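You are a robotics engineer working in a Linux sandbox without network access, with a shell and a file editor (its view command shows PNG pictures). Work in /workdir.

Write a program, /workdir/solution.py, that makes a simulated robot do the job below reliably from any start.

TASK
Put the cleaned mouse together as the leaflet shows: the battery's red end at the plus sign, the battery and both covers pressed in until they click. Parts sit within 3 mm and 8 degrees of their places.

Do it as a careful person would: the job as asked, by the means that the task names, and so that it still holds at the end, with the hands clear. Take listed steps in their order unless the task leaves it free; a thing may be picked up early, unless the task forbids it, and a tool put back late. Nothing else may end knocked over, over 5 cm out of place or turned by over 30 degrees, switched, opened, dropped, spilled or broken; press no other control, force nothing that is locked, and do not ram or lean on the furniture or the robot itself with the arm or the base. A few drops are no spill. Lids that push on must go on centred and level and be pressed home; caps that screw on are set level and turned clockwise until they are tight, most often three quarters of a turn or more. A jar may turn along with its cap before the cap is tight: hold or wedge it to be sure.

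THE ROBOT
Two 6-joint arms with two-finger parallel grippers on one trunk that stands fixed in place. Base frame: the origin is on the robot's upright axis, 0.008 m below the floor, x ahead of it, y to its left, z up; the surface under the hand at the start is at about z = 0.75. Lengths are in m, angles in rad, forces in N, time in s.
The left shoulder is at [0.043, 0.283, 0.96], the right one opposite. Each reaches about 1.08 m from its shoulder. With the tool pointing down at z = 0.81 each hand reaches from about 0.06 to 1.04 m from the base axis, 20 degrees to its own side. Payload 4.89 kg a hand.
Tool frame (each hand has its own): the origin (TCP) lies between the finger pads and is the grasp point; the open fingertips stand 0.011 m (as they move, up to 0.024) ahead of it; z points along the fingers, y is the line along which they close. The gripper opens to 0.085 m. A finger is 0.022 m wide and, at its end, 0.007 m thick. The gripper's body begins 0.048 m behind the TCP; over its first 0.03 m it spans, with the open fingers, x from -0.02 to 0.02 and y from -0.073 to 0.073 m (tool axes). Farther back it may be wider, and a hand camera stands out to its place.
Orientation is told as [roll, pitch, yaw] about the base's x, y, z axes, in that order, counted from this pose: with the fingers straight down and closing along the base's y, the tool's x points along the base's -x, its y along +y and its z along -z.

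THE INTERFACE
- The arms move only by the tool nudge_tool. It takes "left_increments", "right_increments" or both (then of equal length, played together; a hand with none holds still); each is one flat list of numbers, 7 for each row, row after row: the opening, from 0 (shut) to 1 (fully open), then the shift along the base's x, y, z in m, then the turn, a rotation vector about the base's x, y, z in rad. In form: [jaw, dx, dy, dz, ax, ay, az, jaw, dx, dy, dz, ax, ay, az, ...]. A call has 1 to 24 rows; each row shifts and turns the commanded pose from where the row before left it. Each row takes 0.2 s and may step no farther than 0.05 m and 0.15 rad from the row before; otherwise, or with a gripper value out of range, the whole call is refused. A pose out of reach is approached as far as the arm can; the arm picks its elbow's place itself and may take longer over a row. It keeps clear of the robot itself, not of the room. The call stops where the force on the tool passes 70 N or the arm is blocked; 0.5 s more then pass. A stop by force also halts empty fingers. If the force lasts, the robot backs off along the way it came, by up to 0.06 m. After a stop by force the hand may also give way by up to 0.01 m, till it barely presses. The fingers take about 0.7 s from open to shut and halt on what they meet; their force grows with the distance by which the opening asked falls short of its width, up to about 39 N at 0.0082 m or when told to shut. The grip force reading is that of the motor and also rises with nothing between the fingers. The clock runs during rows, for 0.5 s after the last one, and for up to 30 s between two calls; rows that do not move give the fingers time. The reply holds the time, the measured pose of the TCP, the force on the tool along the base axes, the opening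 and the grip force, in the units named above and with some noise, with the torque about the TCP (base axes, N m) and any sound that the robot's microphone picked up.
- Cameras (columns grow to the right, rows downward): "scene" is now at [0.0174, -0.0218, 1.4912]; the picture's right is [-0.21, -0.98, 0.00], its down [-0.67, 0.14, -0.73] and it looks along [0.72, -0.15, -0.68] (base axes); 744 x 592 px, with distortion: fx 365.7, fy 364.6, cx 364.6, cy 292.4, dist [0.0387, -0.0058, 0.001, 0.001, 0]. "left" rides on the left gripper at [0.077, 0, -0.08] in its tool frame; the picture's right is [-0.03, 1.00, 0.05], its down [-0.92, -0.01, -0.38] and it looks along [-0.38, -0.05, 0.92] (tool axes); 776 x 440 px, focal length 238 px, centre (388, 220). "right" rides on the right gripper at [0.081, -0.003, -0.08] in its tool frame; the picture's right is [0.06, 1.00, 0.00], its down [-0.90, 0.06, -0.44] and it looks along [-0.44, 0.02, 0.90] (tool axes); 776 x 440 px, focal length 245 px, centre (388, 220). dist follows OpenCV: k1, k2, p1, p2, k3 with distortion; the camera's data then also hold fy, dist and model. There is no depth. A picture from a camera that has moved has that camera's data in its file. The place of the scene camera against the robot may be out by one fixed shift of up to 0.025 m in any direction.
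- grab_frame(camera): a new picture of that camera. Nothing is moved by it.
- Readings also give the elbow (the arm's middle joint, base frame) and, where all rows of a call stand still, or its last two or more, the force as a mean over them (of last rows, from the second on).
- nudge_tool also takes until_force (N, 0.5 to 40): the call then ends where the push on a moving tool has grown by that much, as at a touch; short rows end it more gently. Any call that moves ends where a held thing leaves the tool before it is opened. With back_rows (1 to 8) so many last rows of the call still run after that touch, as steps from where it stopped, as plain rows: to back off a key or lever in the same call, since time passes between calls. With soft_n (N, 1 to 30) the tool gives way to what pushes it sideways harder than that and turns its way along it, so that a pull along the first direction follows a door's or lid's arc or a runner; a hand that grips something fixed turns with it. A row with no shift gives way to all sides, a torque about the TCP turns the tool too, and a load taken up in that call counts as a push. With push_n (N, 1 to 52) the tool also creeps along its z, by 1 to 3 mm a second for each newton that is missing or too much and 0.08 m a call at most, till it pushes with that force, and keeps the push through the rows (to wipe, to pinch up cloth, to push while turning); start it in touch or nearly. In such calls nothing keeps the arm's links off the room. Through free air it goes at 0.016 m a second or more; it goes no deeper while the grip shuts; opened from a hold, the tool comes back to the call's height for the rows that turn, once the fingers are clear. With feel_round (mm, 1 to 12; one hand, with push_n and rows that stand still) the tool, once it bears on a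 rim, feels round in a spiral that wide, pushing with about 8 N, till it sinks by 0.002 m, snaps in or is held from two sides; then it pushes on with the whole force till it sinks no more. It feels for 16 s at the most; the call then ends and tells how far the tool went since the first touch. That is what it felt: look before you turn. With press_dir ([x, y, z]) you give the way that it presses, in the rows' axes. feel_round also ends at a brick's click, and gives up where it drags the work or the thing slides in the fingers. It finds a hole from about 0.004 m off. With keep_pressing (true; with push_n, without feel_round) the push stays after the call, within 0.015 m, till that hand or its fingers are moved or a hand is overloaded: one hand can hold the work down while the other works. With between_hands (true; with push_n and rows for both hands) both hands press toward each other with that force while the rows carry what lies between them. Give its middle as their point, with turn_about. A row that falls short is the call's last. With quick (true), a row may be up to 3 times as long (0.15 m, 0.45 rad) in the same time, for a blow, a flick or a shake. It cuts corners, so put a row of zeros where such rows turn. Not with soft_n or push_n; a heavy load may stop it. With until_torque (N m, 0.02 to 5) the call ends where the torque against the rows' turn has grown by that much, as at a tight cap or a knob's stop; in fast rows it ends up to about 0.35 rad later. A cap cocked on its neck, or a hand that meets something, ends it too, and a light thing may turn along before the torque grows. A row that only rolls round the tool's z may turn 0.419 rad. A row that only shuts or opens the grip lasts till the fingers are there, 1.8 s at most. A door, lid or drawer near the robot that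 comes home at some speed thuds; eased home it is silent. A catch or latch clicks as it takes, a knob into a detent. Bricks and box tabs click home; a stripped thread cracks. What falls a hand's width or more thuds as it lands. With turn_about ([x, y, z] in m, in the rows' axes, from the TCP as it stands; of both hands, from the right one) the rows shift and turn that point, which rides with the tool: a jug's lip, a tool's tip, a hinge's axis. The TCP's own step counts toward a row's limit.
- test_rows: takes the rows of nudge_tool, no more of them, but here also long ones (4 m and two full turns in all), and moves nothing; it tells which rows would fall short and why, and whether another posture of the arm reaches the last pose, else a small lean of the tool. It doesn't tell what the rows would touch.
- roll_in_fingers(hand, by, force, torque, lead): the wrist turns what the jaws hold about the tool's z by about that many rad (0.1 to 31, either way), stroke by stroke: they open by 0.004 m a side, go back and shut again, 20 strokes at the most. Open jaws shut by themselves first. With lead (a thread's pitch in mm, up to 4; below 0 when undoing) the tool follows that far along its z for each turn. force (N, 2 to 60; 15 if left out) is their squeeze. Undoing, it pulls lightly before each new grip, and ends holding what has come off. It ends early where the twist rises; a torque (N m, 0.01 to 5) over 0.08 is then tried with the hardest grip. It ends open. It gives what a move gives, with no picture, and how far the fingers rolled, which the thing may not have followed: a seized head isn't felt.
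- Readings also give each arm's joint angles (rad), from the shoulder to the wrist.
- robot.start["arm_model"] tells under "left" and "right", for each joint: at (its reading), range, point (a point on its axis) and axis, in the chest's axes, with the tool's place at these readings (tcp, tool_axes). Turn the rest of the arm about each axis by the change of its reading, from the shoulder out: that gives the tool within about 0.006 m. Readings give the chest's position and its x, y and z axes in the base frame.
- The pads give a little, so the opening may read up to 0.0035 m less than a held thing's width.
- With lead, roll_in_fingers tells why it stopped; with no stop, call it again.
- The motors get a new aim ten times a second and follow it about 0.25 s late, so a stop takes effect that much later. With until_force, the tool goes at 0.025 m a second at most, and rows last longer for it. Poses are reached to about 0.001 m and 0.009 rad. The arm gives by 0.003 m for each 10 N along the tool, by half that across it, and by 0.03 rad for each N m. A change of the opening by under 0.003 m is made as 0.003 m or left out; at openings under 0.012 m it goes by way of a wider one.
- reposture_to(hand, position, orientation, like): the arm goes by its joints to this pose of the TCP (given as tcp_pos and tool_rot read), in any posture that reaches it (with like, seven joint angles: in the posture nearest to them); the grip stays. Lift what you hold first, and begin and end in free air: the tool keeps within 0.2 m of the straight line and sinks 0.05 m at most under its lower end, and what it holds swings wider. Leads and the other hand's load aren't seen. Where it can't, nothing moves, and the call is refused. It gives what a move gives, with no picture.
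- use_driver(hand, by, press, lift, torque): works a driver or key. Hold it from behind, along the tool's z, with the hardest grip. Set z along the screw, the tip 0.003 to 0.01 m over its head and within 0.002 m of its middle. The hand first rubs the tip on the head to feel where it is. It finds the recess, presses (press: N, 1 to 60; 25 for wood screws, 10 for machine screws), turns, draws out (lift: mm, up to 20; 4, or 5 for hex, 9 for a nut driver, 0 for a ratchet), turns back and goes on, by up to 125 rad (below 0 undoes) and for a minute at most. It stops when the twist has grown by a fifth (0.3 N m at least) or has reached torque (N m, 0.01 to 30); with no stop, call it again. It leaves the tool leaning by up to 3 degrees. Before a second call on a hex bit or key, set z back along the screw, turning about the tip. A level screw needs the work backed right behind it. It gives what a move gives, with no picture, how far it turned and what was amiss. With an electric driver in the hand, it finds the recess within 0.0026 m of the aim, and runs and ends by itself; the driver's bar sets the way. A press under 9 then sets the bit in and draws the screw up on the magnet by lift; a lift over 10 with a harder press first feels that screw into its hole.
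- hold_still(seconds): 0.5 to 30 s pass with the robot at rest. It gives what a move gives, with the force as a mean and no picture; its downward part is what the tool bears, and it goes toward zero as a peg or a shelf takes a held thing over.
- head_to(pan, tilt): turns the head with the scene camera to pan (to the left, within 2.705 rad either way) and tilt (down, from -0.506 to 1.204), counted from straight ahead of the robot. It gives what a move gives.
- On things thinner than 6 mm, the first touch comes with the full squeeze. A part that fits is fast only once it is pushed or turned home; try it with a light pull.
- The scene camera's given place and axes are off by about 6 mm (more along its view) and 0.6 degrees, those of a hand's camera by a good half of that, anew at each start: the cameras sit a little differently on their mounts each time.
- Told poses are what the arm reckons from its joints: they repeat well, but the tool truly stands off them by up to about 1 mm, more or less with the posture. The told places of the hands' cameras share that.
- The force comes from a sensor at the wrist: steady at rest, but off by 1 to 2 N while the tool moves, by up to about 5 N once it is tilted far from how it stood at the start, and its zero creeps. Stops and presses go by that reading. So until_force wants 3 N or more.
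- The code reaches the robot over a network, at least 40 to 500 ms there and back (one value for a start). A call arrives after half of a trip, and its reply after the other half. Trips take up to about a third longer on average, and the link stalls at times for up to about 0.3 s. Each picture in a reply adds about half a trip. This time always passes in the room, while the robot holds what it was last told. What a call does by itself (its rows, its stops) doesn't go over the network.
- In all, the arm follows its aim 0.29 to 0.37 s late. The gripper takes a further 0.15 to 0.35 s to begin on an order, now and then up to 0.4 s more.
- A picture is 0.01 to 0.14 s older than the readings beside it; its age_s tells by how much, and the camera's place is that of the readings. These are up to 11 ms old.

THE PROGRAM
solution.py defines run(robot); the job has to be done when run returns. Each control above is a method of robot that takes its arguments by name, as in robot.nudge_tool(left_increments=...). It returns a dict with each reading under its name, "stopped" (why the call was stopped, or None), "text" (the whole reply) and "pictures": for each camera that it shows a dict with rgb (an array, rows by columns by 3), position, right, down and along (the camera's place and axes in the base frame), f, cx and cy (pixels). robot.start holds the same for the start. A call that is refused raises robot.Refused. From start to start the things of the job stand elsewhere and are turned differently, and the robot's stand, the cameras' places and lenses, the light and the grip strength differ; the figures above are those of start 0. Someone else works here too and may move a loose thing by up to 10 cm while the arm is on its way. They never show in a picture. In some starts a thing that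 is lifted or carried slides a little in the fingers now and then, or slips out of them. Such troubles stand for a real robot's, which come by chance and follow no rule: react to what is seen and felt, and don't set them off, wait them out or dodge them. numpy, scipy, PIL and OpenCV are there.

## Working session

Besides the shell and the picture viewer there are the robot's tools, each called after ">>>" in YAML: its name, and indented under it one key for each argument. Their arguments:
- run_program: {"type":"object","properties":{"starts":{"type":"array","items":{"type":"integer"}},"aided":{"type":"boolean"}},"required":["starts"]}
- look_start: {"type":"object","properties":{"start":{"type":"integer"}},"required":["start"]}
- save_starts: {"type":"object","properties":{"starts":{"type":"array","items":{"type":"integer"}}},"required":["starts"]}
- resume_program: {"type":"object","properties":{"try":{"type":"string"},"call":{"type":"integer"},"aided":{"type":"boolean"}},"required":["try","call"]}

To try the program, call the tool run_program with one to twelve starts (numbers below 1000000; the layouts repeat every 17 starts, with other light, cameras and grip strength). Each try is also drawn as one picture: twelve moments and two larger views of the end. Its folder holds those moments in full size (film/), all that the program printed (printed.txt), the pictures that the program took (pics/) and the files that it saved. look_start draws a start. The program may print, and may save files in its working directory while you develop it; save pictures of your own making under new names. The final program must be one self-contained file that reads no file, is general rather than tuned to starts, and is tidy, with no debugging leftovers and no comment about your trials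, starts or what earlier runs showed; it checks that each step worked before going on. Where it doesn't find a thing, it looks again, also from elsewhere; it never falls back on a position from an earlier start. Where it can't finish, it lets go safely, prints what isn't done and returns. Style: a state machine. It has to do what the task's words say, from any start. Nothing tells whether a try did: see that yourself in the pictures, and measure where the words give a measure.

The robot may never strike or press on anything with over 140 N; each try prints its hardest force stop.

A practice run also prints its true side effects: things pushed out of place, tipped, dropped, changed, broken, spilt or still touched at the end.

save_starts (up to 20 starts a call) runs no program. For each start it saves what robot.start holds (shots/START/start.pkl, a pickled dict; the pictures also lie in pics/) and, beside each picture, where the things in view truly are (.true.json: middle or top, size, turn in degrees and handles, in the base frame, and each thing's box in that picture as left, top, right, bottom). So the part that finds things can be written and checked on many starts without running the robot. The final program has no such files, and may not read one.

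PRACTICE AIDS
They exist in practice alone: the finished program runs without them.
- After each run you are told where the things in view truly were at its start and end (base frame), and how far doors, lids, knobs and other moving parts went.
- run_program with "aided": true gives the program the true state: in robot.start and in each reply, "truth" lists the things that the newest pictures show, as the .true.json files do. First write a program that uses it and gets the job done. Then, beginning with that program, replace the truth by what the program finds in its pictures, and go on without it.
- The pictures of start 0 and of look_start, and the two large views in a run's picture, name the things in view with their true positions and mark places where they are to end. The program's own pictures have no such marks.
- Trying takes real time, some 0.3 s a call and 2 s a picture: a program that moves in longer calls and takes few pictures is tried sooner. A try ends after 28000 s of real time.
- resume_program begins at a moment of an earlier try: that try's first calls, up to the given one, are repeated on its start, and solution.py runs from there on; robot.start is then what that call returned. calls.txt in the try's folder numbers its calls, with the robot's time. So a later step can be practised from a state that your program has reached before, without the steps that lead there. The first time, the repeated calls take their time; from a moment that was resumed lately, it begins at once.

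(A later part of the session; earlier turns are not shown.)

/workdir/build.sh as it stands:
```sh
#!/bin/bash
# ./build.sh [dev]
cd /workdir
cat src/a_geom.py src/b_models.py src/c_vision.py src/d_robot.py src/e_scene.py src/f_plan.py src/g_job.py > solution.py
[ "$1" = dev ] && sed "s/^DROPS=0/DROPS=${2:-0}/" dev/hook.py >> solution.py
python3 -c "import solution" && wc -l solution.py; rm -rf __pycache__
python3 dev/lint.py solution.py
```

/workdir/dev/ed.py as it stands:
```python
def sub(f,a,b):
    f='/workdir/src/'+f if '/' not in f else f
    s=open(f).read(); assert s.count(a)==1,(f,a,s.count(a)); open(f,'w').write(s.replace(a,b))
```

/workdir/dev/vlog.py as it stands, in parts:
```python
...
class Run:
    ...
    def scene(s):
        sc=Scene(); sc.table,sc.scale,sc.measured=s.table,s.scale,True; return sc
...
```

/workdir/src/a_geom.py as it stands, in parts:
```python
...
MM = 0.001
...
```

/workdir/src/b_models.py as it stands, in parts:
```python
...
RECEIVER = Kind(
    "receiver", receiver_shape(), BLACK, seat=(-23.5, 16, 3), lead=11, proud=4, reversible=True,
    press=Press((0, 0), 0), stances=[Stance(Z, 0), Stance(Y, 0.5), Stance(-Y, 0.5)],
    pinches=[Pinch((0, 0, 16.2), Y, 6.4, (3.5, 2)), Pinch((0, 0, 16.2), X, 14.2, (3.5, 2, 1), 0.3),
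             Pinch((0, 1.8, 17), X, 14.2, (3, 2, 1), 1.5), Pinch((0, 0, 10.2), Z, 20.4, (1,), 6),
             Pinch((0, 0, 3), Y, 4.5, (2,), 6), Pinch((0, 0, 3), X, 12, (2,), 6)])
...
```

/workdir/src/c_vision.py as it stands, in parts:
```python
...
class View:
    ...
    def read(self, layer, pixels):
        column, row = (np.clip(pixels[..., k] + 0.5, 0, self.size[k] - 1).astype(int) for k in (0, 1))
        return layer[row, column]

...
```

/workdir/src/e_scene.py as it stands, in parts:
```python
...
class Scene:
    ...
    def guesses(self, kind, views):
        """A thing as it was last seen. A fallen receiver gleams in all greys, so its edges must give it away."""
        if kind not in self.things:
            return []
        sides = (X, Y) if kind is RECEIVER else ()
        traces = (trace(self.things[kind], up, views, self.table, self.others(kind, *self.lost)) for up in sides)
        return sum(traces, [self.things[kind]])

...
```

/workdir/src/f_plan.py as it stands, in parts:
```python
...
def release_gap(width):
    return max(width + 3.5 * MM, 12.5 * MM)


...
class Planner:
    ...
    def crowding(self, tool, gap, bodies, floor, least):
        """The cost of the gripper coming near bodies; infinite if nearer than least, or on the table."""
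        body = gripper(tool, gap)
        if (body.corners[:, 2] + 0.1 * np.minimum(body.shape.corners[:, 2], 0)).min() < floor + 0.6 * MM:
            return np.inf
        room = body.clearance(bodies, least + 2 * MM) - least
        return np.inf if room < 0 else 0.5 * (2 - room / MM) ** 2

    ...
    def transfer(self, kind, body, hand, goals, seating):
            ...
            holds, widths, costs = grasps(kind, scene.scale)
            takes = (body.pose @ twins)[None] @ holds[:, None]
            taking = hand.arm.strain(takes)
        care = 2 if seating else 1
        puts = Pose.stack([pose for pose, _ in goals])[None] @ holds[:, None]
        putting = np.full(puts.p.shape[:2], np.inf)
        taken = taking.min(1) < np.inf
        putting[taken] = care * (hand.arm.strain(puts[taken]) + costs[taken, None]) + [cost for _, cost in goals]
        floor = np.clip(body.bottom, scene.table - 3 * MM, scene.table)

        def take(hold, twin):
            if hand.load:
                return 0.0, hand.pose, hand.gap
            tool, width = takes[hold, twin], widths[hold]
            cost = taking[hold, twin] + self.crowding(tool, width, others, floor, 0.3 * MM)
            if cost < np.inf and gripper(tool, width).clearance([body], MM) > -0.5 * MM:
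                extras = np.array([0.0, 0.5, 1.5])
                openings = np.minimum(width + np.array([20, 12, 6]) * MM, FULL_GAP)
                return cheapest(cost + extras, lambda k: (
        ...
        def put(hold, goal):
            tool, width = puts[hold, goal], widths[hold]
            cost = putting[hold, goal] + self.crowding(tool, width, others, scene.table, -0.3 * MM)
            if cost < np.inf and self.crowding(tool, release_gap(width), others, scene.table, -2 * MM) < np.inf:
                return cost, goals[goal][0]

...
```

```bash
cd /workdir && cat src/b_models.py src/d_robot.py
```

```text
# ---------------------------------------------------------------------------------------------
# Models, in mm at nominal size. The mouse's x points to its front and its z points up.
# ---------------------------------------------------------------------------------------------

MAT, BLACK, GREY, WHITE, RED, ORANGE, GREEN, TEAL, INK, WOOD, STEEL, UNSURE = range(12)
PAINTS, SPREADS = np.hsplit(np.array([
    # red, green and blue as multiples of the mat's; spreads of log brightness, red and blue
    [0.90, 0.90, 0.90, 0.16, 0.030, 0.030],
    [0.28, 0.28, 0.28, 0.42, 0.090, 0.060],
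    [0.70, 0.70, 0.70, 0.40, 0.050, 0.050],
    [1.35, 1.30, 1.22, 0.32, 0.045, 0.040],
    [1.25, 0.47, 0.44, 0.35, 0.220, 0.170],
    [1.33, 0.71, 0.29, 0.35, 0.150, 0.230],
    [0.32, 0.61, 0.38, 0.35, 0.200, 0.110],
    [0.38, 0.78, 0.80, 0.35, 0.210, 0.080],
    [0.26, 0.53, 0.52, 0.25, 0.160, 0.080],
    [1.10, 0.97, 0.78, 0.30, 0.035, 0.065],
    [0.58, 0.58, 0.57, 0.20, 0.035, 0.035],
    [0.90, 0.90, 0.90, 1.00, 1.000, 1.000]], np.float32), 2)


def box(x0, x1, y0, y1, z0, z1):
    return np.array(list(itertools.product((x0, x1), (y0, y1), (z0, z1))), float)


def lathe(profile, axis, centre=(0, 0, 0), sides=16):
    """Corners of a solid of revolution, from (height, radius) pairs along an axis."""
    angles = np.arange(sides) * 2 * np.pi / sides
    rings = [np.c_[np.full(sides, h), r * np.cos(angles), r * np.sin(angles)] for h, r in profile]
    return np.roll(np.vstack(rings), axis, 1) + centre


def mirrored(corners, colour):
    return [(corners, colour), (corners * [1, -1, 1], colour)]


def base_shape():
    half = np.array([(-58.15, 13.1), (-54.55, 18.85), (-49.0, 22.95), (-38.8, 26.6), (-22.75, 28.8),
                     (4.8, 29.2), (22.75, 28.75), (46.2, 24.45), (54.1, 19.65), (58.2, 13.2)])
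    outline = np.vstack([half, half[::-1] * [1, -1]])
    inward = unit(np.roll(outline, -1, 0) - outline)[:, ::-1] * [1, -1]
    mitre = inward + np.roll(inward, 1, 0)
    mitre /= (mitre * inward).sum(1)[:, None]
    rings = np.array([np.c_[outline + mitre * inset, np.full(len(outline), z)]
                      for inset, z in [(1.95, 0), (0, 3.1), (0, 9.9), (3.1, 13), (4.4, 13), (4.4, 0)]])
    floor = 3.0
    printed = (floor, 3.5)
    solids = [(rings[:, [i - 1, i]].reshape(-1, 3), BLACK) for i in range(len(outline))]
    solids += [(np.vstack([rings[-1], rings[-1] + [0, 0, floor]]), BLACK),
               (box(2, 10, -25, 25, 0, 13.2), BLACK)]
    solids += mirrored(lathe([(floor, 1.67), (8, 1.67)], 2, (19.05, 12, 0), 8), UNSURE)
    solids += mirrored(lathe([(8, 1.67), (9.95, 0.75)], 2, (19.05, 12, 0), 12), GREY)
    for side in (1, -1):
        for heights, colour in (((floor, 11.75), BLACK), ((11.75, 11.8), GREY)):
            socket = [box(-8.12, 8.12, side * 2.67, side * 4.4, *heights),
                      box(side * 6.39, side * 8.12, -4.39, 4.39, *heights)]
            solids += [(wall + [-23.5, 16, 0], colour) for wall in socket]
        solids += [(box(side * 24.6, side * 27.6, -5, 5, floor, 14.6) + [-25, -4, 0], UNSURE)]
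        for flank in (1, -1):
            clip = box(-2.4, 2.4, -1, 1, floor, 12.5) + [-25 + side * 17.7, -4 + flank * 8.4, 0]
            letter = [(-24.58 + side * 3.42 + flank * spread + edge, y, z) for z in printed
                      for spread, y in ((2.41, -7.03), (0.2, -0.82)) for edge in (-0.62, 0.62)]
            solids += [(clip, BLACK), (np.array(letter), WHITE)]
    plus = [(box(-a, a, -b, b, *printed) + [-7.1, -3.32, 0], RED) for a, b in ((4.63, 1.04), (1.04, 4.63))]
    return Shape([*solids, *plus, (box(-45.95, -39.75, -4.82, -3.2, *printed), WHITE)])


def board_shape():
    solids = [(box(-17, 17, -18, 18, 0, 2), GREEN), (box(-15.45, -7.5, -5, 5, 2, 4.05), BLACK)]
    solids += mirrored(lathe([(-0.01, 2), (2.01, 2)], 2, (-11, 12, 0), 8), UNSURE)
    solids += mirrored(box(2.15, 14.85, 10.55, 16.15, 2, 8.5), BLACK)
    solids += mirrored(box(10.6, 12.6, 12.05, 14.8, 8.5, 9.4), RED)
    solids += mirrored(box(-0.45, 8.55, 5.6, 9.2, 2, 16.4), WHITE)
    prong = [(2.4, 16.4), (4.5, 16.4), (4.5, 21.3), (3.8, 21.3), (2.4, 20.05)]
    for side in (1, -1):
        corners = [(4.05 + side * x, y, z) for x, z in prong for y in (5.6, 9.2)]
        solids += mirrored(np.array(corners), WHITE)
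    return Shape(solids)


def wheel_shape():
    tyre = lathe([(-3.5, 9.4), (-1.95, 11), (1.95, 11), (3.5, 9.4)], 1, sides=32)
    return Shape([(tyre, ORANGE), *mirrored(lathe([(3.5, 3), (5, 3)], 1), WHITE),
                  *mirrored(lathe([(5, 2), (9.5, 2)], 1), WHITE)])


def battery_shape():
    return Shape([(lathe([(-24.9, 6.45), (-24.35, 7), (8.05, 7)], 0, sides=32), WHITE),
                  (lathe([(8.05, 7), (22.95, 7), (23.5, 6.45)], 0, sides=32), RED),
                  (lathe([(23.5, 5.5), (25.05, 2.6)], 0), UNSURE),
                  (lathe([(-24.95, 5.5), (-24.9, 5.5)], 0), UNSURE)])


def receiver_shape():
    cap = [box(-7.1, 7.1, -2.65, 2.65, 12.6, 19.85), box(-6.55, 6.55, -3.2, 3.2, 12.6, 19.85),
           box(-6.55, 6.55, -2.65, 2.65, 12.05, 20.4)]
    return Shape([(np.vstack(cap), BLACK), (box(-6, 6, -2.25, 2.25, 0, 12.05), STEEL)])


def dome(sections):
    """Corners of a cover, from (x, height) pairs."""
    angles = np.linspace(0, np.pi, 25)
    across = np.r_[1, np.sign(np.cos(angles)) * np.abs(np.cos(angles)) ** 0.755, -1]
    rings = []
    for x, height in sections:
        half_width = 28.75 * (1 - abs(x / 59.5) ** 3.2) ** (1 / 3.2)
        up = np.r_[0, 4.85 + (height - 4.85) * np.abs(np.sin(angles)) ** 0.755, 0]
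        rings.append(np.c_[np.full(len(up), x), half_width * across, up])
    return np.vstack(rings)


def button_cover_shape():
    sections = [(6.1, 26.65), (14, 25.25), (22.7, 23.2), (30, 21.1), (38, 18.4),
                (45.3, 15.6), (50, 13.55), (53.5, 11.85), (56, 10.55), (57.9, 9.5)]
    slot = [(x, y, height + z) for x, height in sections[2:6] for y in (-4.6, 4.6) for z in (-0.25, 0.03)]
    return Shape([(dome(sections), TEAL), (np.array(slot), BLACK)])


def palm_cover_shape():
    sections = [(-57.95, 11.5), (-56, 13.95), (-53, 17.0), (-49, 20.0), (-44, 22.45),
                (-38, 24.35), (-30, 26.25), (-22, 27.45), (-13, 28.0), (-4, 27.85), (5.7, 26.75)]
    return Shape([(dome(sections), TEAL)])


def rest_shape():
    return Shape([(box(-98, 98, -40, 40, 0, 16), WOOD)])


def leaflet_shape():
    """The leaflet's stand, facing along -x, with the two large drawings of the finished mouse."""
    def on_page(x, z, proud):
        return np.c_[np.multiply(z, 0.53) - proud, np.negative(x), z]

    angles = np.arange(20) * np.pi / 10
    across, up = (np.sign(wave) * np.abs(wave) ** 0.7 for wave in (np.cos(angles), np.sin(angles)))
    ovals = [(58 * across - 2, 48 + 27 * up - 14 * across), (61 * across + 133, 42 + 27 * up)]
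    stand = np.vstack([box(0, 192, -211, 211, 0, 0), on_page([-211, 211], [265, 265], 0)])
    drawings = [np.vstack([on_page(x, z, 0), on_page(x, z, 0.3)]) for x, z in ovals]
    return Shape([(stand, WHITE), *zip(drawings, (INK, TEAL))])


def tip_reach(gap):
    """How far the fingertips stand ahead of the TCP at an opening."""
    return np.sqrt(0.0575 ** 2 - (gap / 2 - 0.0055) ** 2) - 0.0333


@functools.lru_cache(maxsize=None)
def gripper_shape(gap_in_tenths):
    """The gripper with its camera and wrist, in the tool's frame; the opening is in 0.1 mm."""
    face = gap_in_tenths / 20
    tip = tip_reach(gap_in_tenths * MM / 10) / MM

    def link(half_width, *joints):
        return np.vstack([lathe([(-half_width, 7), (half_width, 7)], 0, (0, y, z), 8)
                          for y, z in joints])

    knuckle, elbow = (face + 7.5, tip - 44.5), (face + 25.5, tip - 51)
    return Shape([*mirrored(box(-11, 11, face, face + 0.5, tip - 37.5, tip), BLACK),
                  *mirrored(box(-11.2, 11.2, face + 0.2, face + 7.5, tip - 37.5, tip + 0.01), UNSURE),
                  *mirrored(box(-8, 8, face + 7.5, face + 13, tip - 44, tip - 12), UNSURE),
                  *mirrored(link(19, knuckle, (13.2, -77.5)), UNSURE),
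                  *mirrored(link(14, knuckle, elbow, (55 + face / 6, -64 - face * 0.55)), UNSURE),
                  (np.vstack([box(-20, 20, -24, 24, -53, -52), box(-38, 38, -42, 42, -200, -85)]), UNSURE),
                  (lathe([(-300, 62), (-180, 62)], 2, sides=8), UNSURE),
                  (box(55, 110, -26, 26, -120, -66), UNSURE)])


def gripper(pose, gap):
    return Body(gripper_shape(round(max(gap, 0) * 10 / MM)), pose)


def spins(axis, count):
    return turn(np.outer(np.arange(count) * 2 * np.pi / count, axis))


class Pinch(typing.NamedTuple):
    """A way to take a thing: where, along which axis, how wide it is there, how deep the tips go."""
    point: tuple
    axis: np.ndarray
    width: float
    depths: tuple
    cost: float = 0.0


class Stance(typing.NamedTuple):
    """A way for a thing to stand: its direction that is then up, and the tilt from which it still settles so."""
    up: np.ndarray
    slack: float


class Press(typing.NamedTuple):
    """How a part is pressed home: the fingertips' middle over it, and their opening."""
    point: tuple
    gap: float


class Kind:
    """What is known about a thing before it is seen."""

    def __init__(self, name, shape, colour, pinches=(), stances=(Stance(Z, 0.9),), seat=(0, 0, 0), press=None,
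                 round_about=None, reversible=False, lies_flat=False, lead=0.0, proud=2.0, stand_off=0.0):
        self.name, self.shape, self.colour, self.pinches, self.stances = name, shape, colour, pinches, stances
        self.seat, self.press = np.multiply(seat, MM), press
        self.lead = lead * MM  # the height over its seat at which it is still free
        self.proud = proud * MM  # the most that it stands over its seat once it has gone in
        self.stand_off = stand_off * MM  # how far behind its seat it comes down, to miss its neighbour
        self.round_about, self.reversible, self.lies_flat = round_about, reversible, lies_flat
        points, normals, colours, _ = shape.skin(3000)
        patch = points[(colours == colour) & (normals[:, 2] > (0 if lies_flat else -2))]
        self.heart = patch.mean(0)  # the middle of the colour that it is known by
        self.patch_area = ConvexHull(patch, qhull_options="QJ").area / 4

    @functools.lru_cache(maxsize=None)
    def twins(self, count=180):
        """The turns that leave it looking and fitting the same."""
        rolls = spins(Z, 1) if self.round_about is None else spins(self.round_about, count)
        return np.vstack([flip @ rolls for flip in spins(Z, 2 if self.reversible else 1)])

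    @functools.lru_cache(maxsize=None)
    def squeezed(self, axis, share):
        """The shape, brought down to a share of its size along one axis."""
        middle, stretch = self.shape.middle / MM, np.where(np.arange(3) == axis, share, 1)
        return Shape([(middle + (corners - middle) * stretch, colour) for corners, colour in self.shape.solids])

    def nearest_twin(self, rotation, wanted):
        return rotation @ self.twins()[np.einsum("ij,nij->n", rotation.T @ wanted, self.twins()).argmax()]

    def angle(self, a, b):
        """The angle between two orientations, twins counting as one."""
        return np.arccos(np.clip(((self.nearest_twin(a, b) * b).sum() - 1) / 2, -1, 1))

    def uprightest(self, pose):
        return Pose(self.nearest_twin(pose.R, np.outer(Z, Z) + 1e-3 * pose.R), pose.p)


REST = Kind("parts rest", rest_shape(), WOOD, reversible=True, lies_flat=True)
LEAFLET = Kind("leaflet", leaflet_shape(), INK, lies_flat=True)
BASE = Kind(
    "base", base_shape(), BLACK, lies_flat=True, stances=[Stance(Z, 0)],
    pinches=[Pinch((0, 0, 6.5), Y, 58.3, (4.5, 3)), *(Pinch((x, 0, 6.5), Y, 58, (4.5,), 1) for x in (-15, 15))])
BOARD = Kind(
    "circuit board", board_shape(), GREEN, seat=(30.05, 0, 3), lead=11,
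    pinches=[Pinch((4.05, 0, 17), Y, 18.4, (5.5, 3)), Pinch((4.05, 0, 17), X, 9, (5.5, 3), 0.5),
             Pinch((0, 0, 2), Y, 36, (4, 1.3), 2), Pinch((0, 0, 2), X, 34, (4, 1.3), 2)])
WHEEL = Kind(
    "scroll wheel", wheel_shape(), ORANGE, seat=(34.1, 0, 21.4), lead=8, round_about=Y, reversible=True,
    stances=[Stance(Z, 0)],
    pinches=[Pinch((0, 0, 7), Y, 7, (2.7,)), Pinch((0, 0, 0), X, 22, (4.5, 3), 0.5),
             Pinch((0, 0, 0), Y, 19, (4,), 2), Pinch((0, 2, 0), X, 22, (1.5,), 4), Pinch((0, 7.5, 0), X, 4, (2,), 6)])
BATTERY = Kind(
    "battery", battery_shape(), RED, seat=(-25, -4, 10), lead=13, proud=6.5, round_about=X, press=Press((0, 0), 0),
    pinches=[Pinch((0, 0, 0), Y, 14, (4, 2.5)), *(Pinch((x, 0, 0), Y, 14, (4,), 1.5) for x in (-13, 13)),
             Pinch((0, 0, 0), X, 50, (5, 3.5), 2), *(Pinch((x, 0, 0), Y, 14, (1,), 6) for x in (-19, 0, 18))])
RECEIVER = Kind(
    "receiver", receiver_shape(), BLACK, seat=(-23.5, 16, 3), lead=11, proud=4, reversible=True,
    press=Press((0, 0), 0), stances=[Stance(Z, 0), Stance(Y, 0.5), Stance(-Y, 0.5)],
    pinches=[Pinch((0, 0, 16.2), Y, 6.4, (3.5, 2)), Pinch((0, 0, 16.2), X, 14.2, (3.5, 2, 1), 0.3),
             Pinch((0, 1.8, 17), X, 14.2, (3, 2, 1), 1.5), Pinch((0, 0, 10.2), Z, 20.4, (1,), 6),
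             Pinch((0, 0, 3), Y, 4.5, (2,), 6), Pinch((0, 0, 3), X, 12, (2,), 6)])
BUTTON_COVER = Kind(
    "button cover", button_cover_shape(), TEAL, seat=(0, 0, 10), lead=9, proud=3.5,
    press=Press((39, 0), 16), stances=[Stance(Z, 0.75), Stance(X, 0.25)],
    pinches=[Pinch((15, 0, 4.5), Y, 57.4, (3.2, 1.5)), Pinch((32, 0, 7.5), X, 51.8, (5, 2), 2)])
PALM_COVER = Kind(
    "palm cover", palm_cover_shape(), TEAL, seat=(0, 0, 10), lead=9, proud=3.5, stand_off=4,
    press=Press((-33, 0), 0), stances=[Stance(Z, 0.75), Stance(-X, 0.25)],
    pinches=[Pinch((-12, 0, 4.5), Y, 57.5, (3.2, 1.5)), Pinch((-26.1, 0, 7.5), X, 63.7, (5, 2), 2)])
PARTS = [BOARD, WHEEL, BATTERY, RECEIVER, BUTTON_COVER, PALM_COVER]  # in the leaflet's order
COVERS = [BUTTON_COVER, PALM_COVER]
CLICKING = [BATTERY, *COVERS]


@functools.lru_cache(maxsize=None)
def base_with(parts):
    """The base as it looks with some parts in their seats."""
    solids = [(corners + part.seat / MM, colour) for part in (BASE, *parts)
              for corners, colour in part.shape.solids]
    covers = [part for part in parts if part in COVERS]
    for cover in covers:
        rim = cover.shape.corners[cover.shape.corners[:, 2] == 0] * 0.96 / MM
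        solids.append((np.vstack([rim + 2.9 * Z, rim + 10.1 * Z]), BLACK))  # the hollow that it hides
    return Kind(BASE.name, Shape(solids), TEAL if covers else BLACK, lies_flat=True)


# ---------------------------------------------------------------------------------------------
# The robot
# ---------------------------------------------------------------------------------------------

class Arm:
    """Kinematics of one arm: a turntable, three parallel hinges, a wrist bend and a wrist roll."""

    JOINTS = [0, 1, 3, 4, 5, 6]

    def __init__(self, model, chest):
        self.at = np.array(model["at"])[self.JOINTS]
        self.limits = np.array(model["range"])[self.JOINTS]
        self.points = np.array(model["point"])[self.JOINTS] + chest
        self.axes = unit(np.array(model["axis"])[self.JOINTS])
        self.tool = Pose(turn(turn_vector(np.transpose(model["tool_axes"]))), model["tcp"] + chest)
        self.shoulder = self.points[0]

    def pose(self, joints):
        pose = Pose()
        for point, rotation in zip(self.points, turn(self.axes * (joints - self.at)[:, None])):
            pose = pose @ Pose(rotation, point - rotation @ point)
        return pose @ self.tool

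    def joints(self, poses):
        """Joint angles for an array of poses, in the posture of the start.

        They are not finite where a pose is out of reach or would bring the wrist down on the table.
        """
        def angle_about(axis, a, b):
            return np.arctan2(np.cross(a, b) @ axis, (a * b).sum(-1) - (a @ axis) * (b @ axis))

        def flat(v):
            return v - np.multiply.outer(v @ hinge, hinge)

        points, axes = self.points, self.axes
        hinge, bend_axis, roll_axis = axes[1], axes[4], axes[5]
        home = points[5] + roll_axis * ((points[4] - points[5]) @ roll_axis)
        rotations = poses.R @ self.tool.R.T
        wrist = poses.p + rotations @ (home - self.tool.p) - points[0]
        upper, lower = flat(points[2] - points[1]), flat(points[3] - points[2])
        with np.errstate(invalid="ignore"):
            aside = np.arccos((home - points[0]) @ hinge / length(wrist[:, :2]))
            swing = angle_about(Z, hinge, wrist) - aside * np.sign(angle_about(Z, hinge, home - points[0]))
            back = turn(np.outer(-swing, Z))
            rotations, wrist = back @ rotations, np.einsum("nij,nj->ni", back, wrist) + points[0]
            pointing = rotations @ roll_axis
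            bend = np.arcsin(pointing @ hinge) - np.arcsin(roll_axis @ hinge)
            bend *= np.sign(np.cross(bend_axis, roll_axis) @ hinge)
            pitch = angle_about(hinge, roll_axis, pointing)
            pitched = turn(np.outer(pitch, hinge))
            roll = angle_about(roll_axis, np.einsum("nji,nj->ni", rotations, pitched @ bend_axis), bend_axis)
            forearm_end = wrist + pitched @ (points[3] - home)
            span = flat(forearm_end - points[1])
            folded = angle_about(hinge, upper, lower)
            cosine = (length(span) ** 2 - upper @ upper - lower @ lower) / (2 * length(upper) * length(lower))
            elbow = np.sign(folded) * np.arccos(cosine) - folded
        stretched = upper + np.outer(np.cos(elbow), lower) + np.outer(np.sin(elbow), np.cross(hinge, lower))
        lift = angle_about(hinge, stretched, span)
        senses = np.r_[np.sign([axes[0] @ Z, 1, axes[2] @ hinge, axes[3] @ hinge]), 1, 1]
        joints = self.at + senses * np.c_[wrap(swing), lift, elbow, pitch - lift - elbow, bend, roll]
        joints[:, 5] = wrap(joints[:, 5])
        joints[forearm_end[:, 2] < TABLE_HEIGHT + 0.085] = np.nan
        return joints

    def strain(self, poses):
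        """How awkward each of an array of poses is; infinite where it is not safely reached."""
        tilt = np.arccos(np.clip(-poses.R[..., 2, 2], -1, 1))
        steep, result = tilt < STEEPEST_TILT, np.full(tilt.shape, np.inf)
        if steep.any():
            joints = self.joints(poses[steep])
            elbow, bend, roll = joints.T[[2, 4, 5]]
            inside = ((joints > self.limits[:, 0] + 0.12) & (joints < self.limits[:, 1] - 0.12)).all(1)
            cost = 3 * tilt[steep] + 6 * np.maximum(0.65 - elbow, 0) + 0.05 * abs(roll) + np.maximum(abs(roll) - 2.6, 0)
            result[steep] = np.where(inside & (elbow > 0.35) & (np.sin(bend) > 0.4), cost, np.inf)
        return result

    def distance(self, points):
        """The level distance from the shoulder."""
        return length((points - self.shoulder)[..., :2])

    def outward(self, point):
        return unit((point - self.shoulder) * [1, 1, 0])


class Blocked(Exception):
    """A move through free air was stopped."""


class Hand:
    """One arm with its gripper and its camera."""

    MOST_ROWS = 24

    def __init__(self, robot, name):
        self.robot, self.name = robot, name
        self.arm = Arm(robot.start["arm_model"][name], np.array(robot.start["chest position"]))
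        self.side = np.sign(self.arm.shoulder[1])
        self.clicks = 0  # catches heard to take, less those heard to let go
        self.note(robot.start)
        self.aim, self.jaw = self.pose, min(self.gap, FULL_GAP)
        self.mount, self.mount_readings = self.pose.inverse() @ camera_pose(robot.start["pictures"][name]), 1
        self.mount_error, self.calibrated = Pose(), False
        self.tints = []
        self.load, self.load_width = None, 0.0  # the body in the fingers, in the tool's frame

    def note(self, reply):
        rotation = Rotation.from_euler("xyz", reply[f"{self.name}_tool_rot"]).as_matrix()
        self.pose = Pose(rotation @ TOOL_DOWN, reply[f"{self.name}_tcp_pos"])
        self.gap = reply[f"{self.name}_finger_gap"]
        self.force = np.array(reply[f"{self.name}_contact_force"])
        self.joints = np.array(reply[f"{self.name}_joint angles"])[Arm.JOINTS]
        self.listen(reply)

    def listen(self, reply):
        sounds = " ".join(re.findall(r"heard:.*", reply["text"]))
        self.clicks += len(re.findall("snap|click", sounds)) - sounds.count("pop")

    def bodies(self, pose):
        """The gripper and its load, as they would stand at a pose."""
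        return [gripper(pose, self.gap), *([self.load.at(pose @ self.load.pose)] if self.load else [])]

    def picture(self):
        """A new picture. Each one also adds to the mean of the camera's told place on the tool."""
        reply = self.robot.grab_frame(camera=self.name)
        self.listen(reply)
        picture = reply["pictures"][self.name]
        change = self.mount.step_to(self.pose.inverse() @ camera_pose(picture))
        if length(change[:3]) < 1.5 * MM:
            self.mount_readings += 1
            self.mount = self.mount.stepped(change / self.mount_readings)
        return picture

    def look(self):
        return View(self, self.picture())

    def follow(self, poses, step=0.045, **options):
        """Go through the poses in straight lines; a repeated pose is a pause. Tells of a stop."""
        rows, previous = [], self.aim
        for pose in poses:
            change = previous.step_to(pose)
            count = int(max(1, np.ceil(length(change[:3]) / step), np.ceil(length(change[3:]) / 0.145)))
            rows += [[self.jaw / FULL_GAP, *(change / count)]] * count
            previous = pose
        for first in range(0, len(rows), self.MOST_ROWS):
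            numbers = np.ravel(rows[first:first + self.MOST_ROWS]).tolist()
            reply = self.robot.nudge_tool(**{f"{self.name}_increments": numbers}, **options)
            self.note(reply)
            if reply["stopped"]:
                self.aim = self.pose
                return reply["stopped"]
        self.aim = previous
        return None

    def glide(self, poses, step=0.045):
        """Follow poses through free air and come to rest."""
        stopped = self.follow([*poses, poses[-1]], step)
        if stopped:
            raise Blocked(stopped)
        miss = self.aim.step_to(self.pose)
        self.aim = self.aim.stepped(miss * (0.3 if length(miss[:3]) < 1.5 * MM else 1.0))

    def settle(self, goal):
        """Go straight to a pose and take out what the joints' friction leaves over."""
        self.glide([goal], 0.02)
        for _ in range(4):
            miss = self.pose.step_to(goal)
            if length(miss[:3] * [1, 1, 0.3]) < 0.45 * MM and length(miss[3:]) < 0.008:
                break
            self.glide([self.aim.stepped(0.7 * miss)])

    def feel(self, shift, force, step=MM):
        """Move slowly by a shift, or until the push has grown by a force. Tells whether it was stopped."""
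        goal = self.aim.shifted(shift)
        return bool(self.follow([goal, goal], step, until_force=force))

    def open_to(self, gap):
        self.jaw = float(np.clip(gap, 0, FULL_GAP))
        self.follow([self.aim, self.aim])

    def swing(self, start, goal):
        """Poses between two poses, with every joint turning evenly."""
        ends = self.arm.joints(Pose.stack([start, goal]))
        if not np.isfinite(ends[0]).all():
            ends[0] = self.joints
        if not np.isfinite(ends[1]).all():
            raise Blocked("out of reach")
        count = int(max(length(ends[1] - ends[0]) / 0.14, length(goal.p - start.p) / 0.04)) + 1
        return [self.arm.pose(joints) for joints in np.linspace(*ends, count + 1)[1:-1]]
```

```bash
cd /workdir && cat dev/hook.py && cat dev/brief.py && cat dev/vlog.py && cat dev/ed.py && sed -n 1,60p src/a_geom.py && df -h . | tail -1 && du -sh runs
```

```text
# ======== dev hook ========
import pickle, time, traceback
np.set_printoptions(suppress=True, linewidth=170)
_N={BASE:'mouse base',BOARD:'circuit board',WHEEL:'scroll wheel',BATTERY:'mouse battery',RECEIVER:'mouse receiver',BUTTON_COVER:'button cover',PALM_COVER:'palm cover',REST:'parts rest',LEAFLET:'leaflet'}
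def mm(v,d=1): return (np.asarray(v)*1000).round(d)
class _Rec:
    def __init__(s,robot):
        s.r=robot; s.start=robot.start; s.Refused=robot.Refused; s.log=[]; s.T={t['name']:t for t in robot.start.get('truth',[])}; s.time=0; s.verbose=False
    def __getattr__(s,name):
        def call(**kw):
            try: r=getattr(s.r,name)(**kw)
            except s.Refused as e:
                print('      REFUSED',e); s.log.append((name,kw,None)); raise
            s.log.append((name,kw,r)); s.T.update({t['name']:t for t in r.get('truth',[])}); s.time=r.get('time',s.time)
            extra=[l for l in r['text'].split('\n') if l and name!='grab_frame' and not l.startswith(('left_','right_','time','chest','head','left joints','right joints'))]
            if name!='grab_frame' and (s.verbose or extra or r['stopped']):
                h='left' if 'left_increments' in kw else 'right'
                print('      #%d'%len(s.log),mm(r[h+'_tcp_pos']),'F',np.round(r[h+'_contact_force'],1),'gap',mm(r[h+'_finger_gap']),(r['stopped'] or '')[:60],'|',' / '.join(l for l in extra if not (r['stopped'] and r['stopped'] in l))[:200])
            return r
        return call
def _hook(rec):
    def err(k,b):
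        t=rec.T.get(_N[k])
        if t is None or b is None: return ''
        yaw=np.degrees(np.arctan2(b.pose.R[1,0],b.pose.R[0,0])); per=180 if k.reversible else 360
        return 'err %s yaw %.0f (true tilt %s)'%(mm(b.middle-t['centre']),(yaw-t['yaw']+per/2)%per-per/2,t['tilt'])
    def tilt(R): return np.degrees(np.arccos(np.clip(R[2,2],-1,1)))
    def wrapm(cls,name,before=None,after=None):
        f=getattr(cls,name)
        def g(self,*a,**k):
            if before: before(self,*a)
            t=time.process_time(); r=f(self,*a,**k)
            if after: after(self,r,time.process_time()-t,*a)
            return r
        setattr(cls,name,g)
    for st in State:
        if st is State.DONE: continue
        def before(j,st=st):
            rec.verbose=st.name in VERBOSE
            print('%s %s %s #%d t=%.0f'%(st.name,j.kind.name,j.hand.name,len(rec.log),rec.time),flush=True)
        def after(j,r,dt,st=st):
            if st is State.CALIBRATE: print('    mount',mm(Pose().step_to(j.hand.mount_error)),'scale %.4f table %.4f'%(j.scene.scale,j.scene.table),err(j.kind,j.scene.things[j.kind]))
        wrapm(Job,st.name.lower(),before,after)
    wrapm(Scene,'find',None,lambda s,r,dt,k,*a: print('    find',k.name,'none' if r[0] is None else '%s tilt %.0f n %d sup %.2f %s'%(mm(r[0].middle,0),tilt(k.uprightest(r[0].pose).R),r[1],r[2],err(k,Body(k.shape,r[0].pose,r[0].scale))),'%.1fs'%dt))
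    wrapm(Scene,'is_still_there',None,lambda s,r,dt,k,*a: r or print('    MOVED',k.name))
    wrapm(Job,'best_plan',None,lambda j,p,dt,k,*a: print('    plan',k.name,'none' if not p else '%s cost %.1f %s w %.1f open %.1f tilt %.0f/%.0f tip %s goal %s'%(p.hand.name,p.cost,'SEAT' if p.seating else 'REST',p.width*1000,p.opening*1000,tilt(-p.tool.R),tilt(-(p.goal@p.grasp).R),mm(p.grasp(Z*tip_reach(p.width))),mm(p.goal.p,0)),'%.1fs'%dt))
    wrapm(Scene,'inspect',None,lambda s,r,dt,k,*a: print('    inspect',k.name,'sup %.2f'%r[1],mm((r[0].middle-s.seat(k).middle)@s.seat(k).pose.R),'ang %.1f'%np.degrees(k.angle(r[0].pose.R,s.seat(k).pose.R)),'seat',err(k,s.seat(k))))
    wrapm(Job,'height_over',None,lambda j,r,dt,*a: print('    height',mm(r)))
    def lb(j): j._before=j.hand.load.pose
    wrapm(Job,'load_is_there',lb,lambda j,r,dt: print('    load',('sup %.2f d %s gap %.1f %s'%(j.load_backing,mm(j._before.step_to(j.hand.load.pose)),j.hand.gap*1000,err(j.kind,j.hand.bodies(j.hand.pose)[1]))) if r else 'GONE'))
VERBOSE=()
DROPS=0
def _drops(rec):
    rng=np.random.default_rng(int(abs(rec.start['pictures']['left']['f'])*1000)); done=collections.Counter(); f=Job.carry
    def carry(j):
        k,h=j.kind,j.hand
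        if done[k] or rng.random()>DROPS*(0.5 if k in (WHEEL,BASE) else 1): done[k]+=1; return f(j)
        done[k]+=1; goal=j.plan.goal@j.plan.grasp; u=rng.uniform(0,1) if rng.random()<0.6 else 1
        P=h.pose.stepped(u*h.pose.step_to(goal)).shifted(rng.normal(0,0.008,3)*[1,1,0])
        for _ in range(20):
            a=rng.uniform(-1,1)*(1.0 if k in COVERS else 0.5); Q=P@Pose(turn(a*Y))
            if h.arm.strain(Q.shifted(0.05*Z)[None])[0]<np.inf: P=Q; break
        P=P.shifted(Z*j.planner.rise_needed(h,P)); j.travel(P); jaw=h.jaw
        print('      FORCED DROP u %.2f a %.2f'%(u,a),mm(P.p,0)); h.open_to(h.load_width+0.005); h.follow([h.aim]*4); h.open_to(jaw)
        raise Blocked('drop')
    Job.carry=carry
def run(robot):
    rec=_Rec(robot); _drops(rec); _hook(rec)
    try: Job(rec).run()
    except Exception: traceback.print_exc(file=__import__('sys').stdout)
    if type(robot).__name__ not in ('Replay','Fake'):
        for n,k,r in rec.log:
            for p in (r or {}).get('pictures',{}).values(): p['rgb']=None
        pickle.dump(({k:v for k,v in robot.start.items() if k!='pictures'},rec.log),open('log.pkl','wb'))
    print(' '*2500)
import sys,re,glob
AB={'circuit board':'brd','scroll wheel':'whl','battery':'bat','receiver':'rcv','button cover':'BTN','palm cover':'PLM','base':'base'}
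SS={'SURVEY':'SURVEY','LOCATE':'l','CALIBRATE':'CAL','CHOOSE':'','PICK':'P','CARRY':'c','SET_DOWN':'DOWN','INSERT':'I','PRESS':'p','CHECK':'k','RECOVER':'RECOVER','GIVE_UP':'GIVEUP','FINISH':'FIN'}
for d in sorted(sum((glob.glob(a) for a in sys.argv[1:]),[]),key=lambda d:[int(x) for x in re.findall(r'\d+',d)]):
    import os
    f=d+'/printed.txt' if os.path.isdir(d) else d
    out=[];last=None
    for l in open(f):
        m=re.match(r'([A-Z_]+) (.*) (left|right) #(\d+)',l)
        if m and m[1]!='CHOOSE':
            k=AB[m[2]]+'/'+m[3][0].upper()
            if k!=last: out.append(' | '+k+':'); last=k
            out.append(' '+SS[m[1]])
        elif 'MOVED' in l: out.append('(mv)')
        elif 'FORCED' in l: out.append('*')
        elif 'GONE' in l: out.append('(GONE)')
        elif 'heard' in l: out.append('('+l.split('heard:')[1].strip()[:12]+')')
        elif '!!!' in l: out.append('(!!!)')
        elif re.match(r'Not done|The mouse|Traceback|\w+Error|RESULT',l): out.append('  => '+l.strip())
    print(d.split('/')[-1],''.join(out)); print()
# exec me: Views from a dev run's log with the CURRENT solution.  R=Run('runs/014_start9'); R.views(310,312); R.scene()
SOL='/workdir/solution.py'; RUN=''
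exec(open('/workdir/dev/probe.py').read())
import pics as _pics
class Run:
    def __init__(s,d):
        s.d=d='/workdir/'+d; s.start,s.L,s.P=_pics.load(d); s.H={}; s.txt=txt=open(d+'/printed.txt').read()
        for h in ('left','right'):
            H=s.H[h]=Hand.__new__(Hand); H.name=h; H.clicks=0; H.load=None; H.tints=[]; H.mount_error=Pose(); H.calibrated=False; M=[]
            for i,(f,r) in s.P.items():
                if h in r['pictures']: H.note(s.before(i)); M.append(H.pose.inverse()@camera_pose(r['pictures'][h]))
            H.mount=M[0].stepped(np.median([M[0].step_to(m) for m in M],0))
            for m in re.finditer(r'CALIBRATE .* %s #.*\n(?:      .*\n)*    mount \[(.*?)\] scale (\S+) table (\S+)'%h,txt):
                H.mount_error=Pose().stepped(np.array(m[1].split(),float)*MM); H.calibrated=True; s.scale,s.table=float(m[2]),float(m[3])
            s.views(*[i for i in s.P if h in s.P[i][1]['pictures']][:4])
    def before(s,i): return next((r for n,k,r in s.L[:i][::-1] if n!='grab_frame' and r),s.start)
    def views(s,*calls):
        out=[]
        for c in calls:
            j,im,r=_pics.after(s.P,c); (h,p),=r['pictures'].items(); s.H[h].note(s.before(j)); v=View(s.H[h],dict(p,rgb=im)); v.truth={t['name']:t for t in r.get('truth',[])}; v.call=j; out.append(v)
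        return out
    def next(s,c,n=3): return s.views(*sorted(k for k in s.P if k>=c)[:n])
    def scene(s):
        sc=Scene(); sc.table,sc.scale,sc.measured=s.table,s.scale,True; return sc
def likeim(view,colour,centre,half=40,z=6):
    x0,y0=np.round(view.project(centre)).astype(int)-half
    return cv2.cvtColor(cv2.warpAffine((127+127*view.likeness(colour)).astype(np.uint8),np.float32([[z,0,-x0*z],[0,z,-y0*z]]),(2*half*z,2*half*z)),cv2.COLOR_GRAY2RGB)
def sub(f,a,b):
    f='/workdir/src/'+f if '/' not in f else f
    s=open(f).read(); assert s.count(a)==1,(f,a,s.count(a)); open(f,'w').write(s.replace(a,b))
"""Puts the wireless mouse together: board, wheel, battery, receiver, button cover, palm cover.

Every thing has a small 3D model. The models are fitted to the hand cameras' pictures to find
the things, to see how a part sits in the fingers, and to check each part in its seat.
"""
import collections
import copy
import enum
import functools
import itertools
import re
import typing

import cv2
import numpy as np
from scipy import ndimage
from scipy.spatial import ConvexHull
from scipy.spatial.transform import Rotation

MM = 0.001
X, Y, Z = np.eye(3)
TOOL_DOWN = np.diag([-1.0, 1.0, -1.0])
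FULL_GAP = 0.085
TABLE_HEIGHT = 0.75  # roughly; the true height is measured
STEEPEST_TILT = 1.1


# ---------------------------------------------------------------------------------------------
# Geometry
# ---------------------------------------------------------------------------------------------

def unit(v):
    return v / np.maximum(np.linalg.norm(v, axis=-1, keepdims=True), 1e-12)


def length(v):
    return np.linalg.norm(v, axis=-1)


def wrap(angle):
    return (angle + np.pi) % (2 * np.pi) - np.pi


def turn(vector):
    return Rotation.from_rotvec(vector).as_matrix()


def turn_vector(matrix):
    return Rotation.from_matrix(matrix).as_rotvec()


def angle_between(a, b):
    return np.arccos(np.clip(unit(a) @ unit(b), -1, 1))


def turn_onto(a, b):
    """The smallest rotation that takes direction a to direction b."""
    axis = np.cross(unit(a), unit(b))
    if length(axis) < 1e-9:
        axis = np.cross(a, X if abs(unit(a)[0]) < 0.9 else Y)
/dev/vda        252G  5.6G   76G   7% /
4.0G	runs
```

```bash
cd /workdir && cat > /tmp/e.py <<'EOF'
exec(open('/workdir/dev/ed.py').read())
sub('e_scene.py',"sides = (X, Y) if kind is RECEIVER else ()","sides = (X, Y) if kind is RECEIVER and views else ()")
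sub('f_plan.py',"""        floor = np.clip(body.bottom, scene.table - 3 * MM, scene.table)
""","""        floor = np.clip(body.bottom, scene.table - 3 * MM, scene.table)
        landing = scene.table - (3 * MM if hand.load else 0)  # a load that has slid may drop the last bit
""")
sub('f_plan.py',"""self.crowding(tool, width, others, scene.table, -0.3 * MM)
            if cost < np.inf and self.crowding(tool, release_gap(width), others, scene.table, -2 * MM) < np.inf:""","""self.crowding(tool, width, others, landing, -0.3 * MM)
            if cost < np.inf and self.crowding(tool, release_gap(width), others, landing, -2 * MM) < np.inf:""")
EOF
python3 /tmp/e.py && ./build.sh dev
```

```text
1969 solution.py
```

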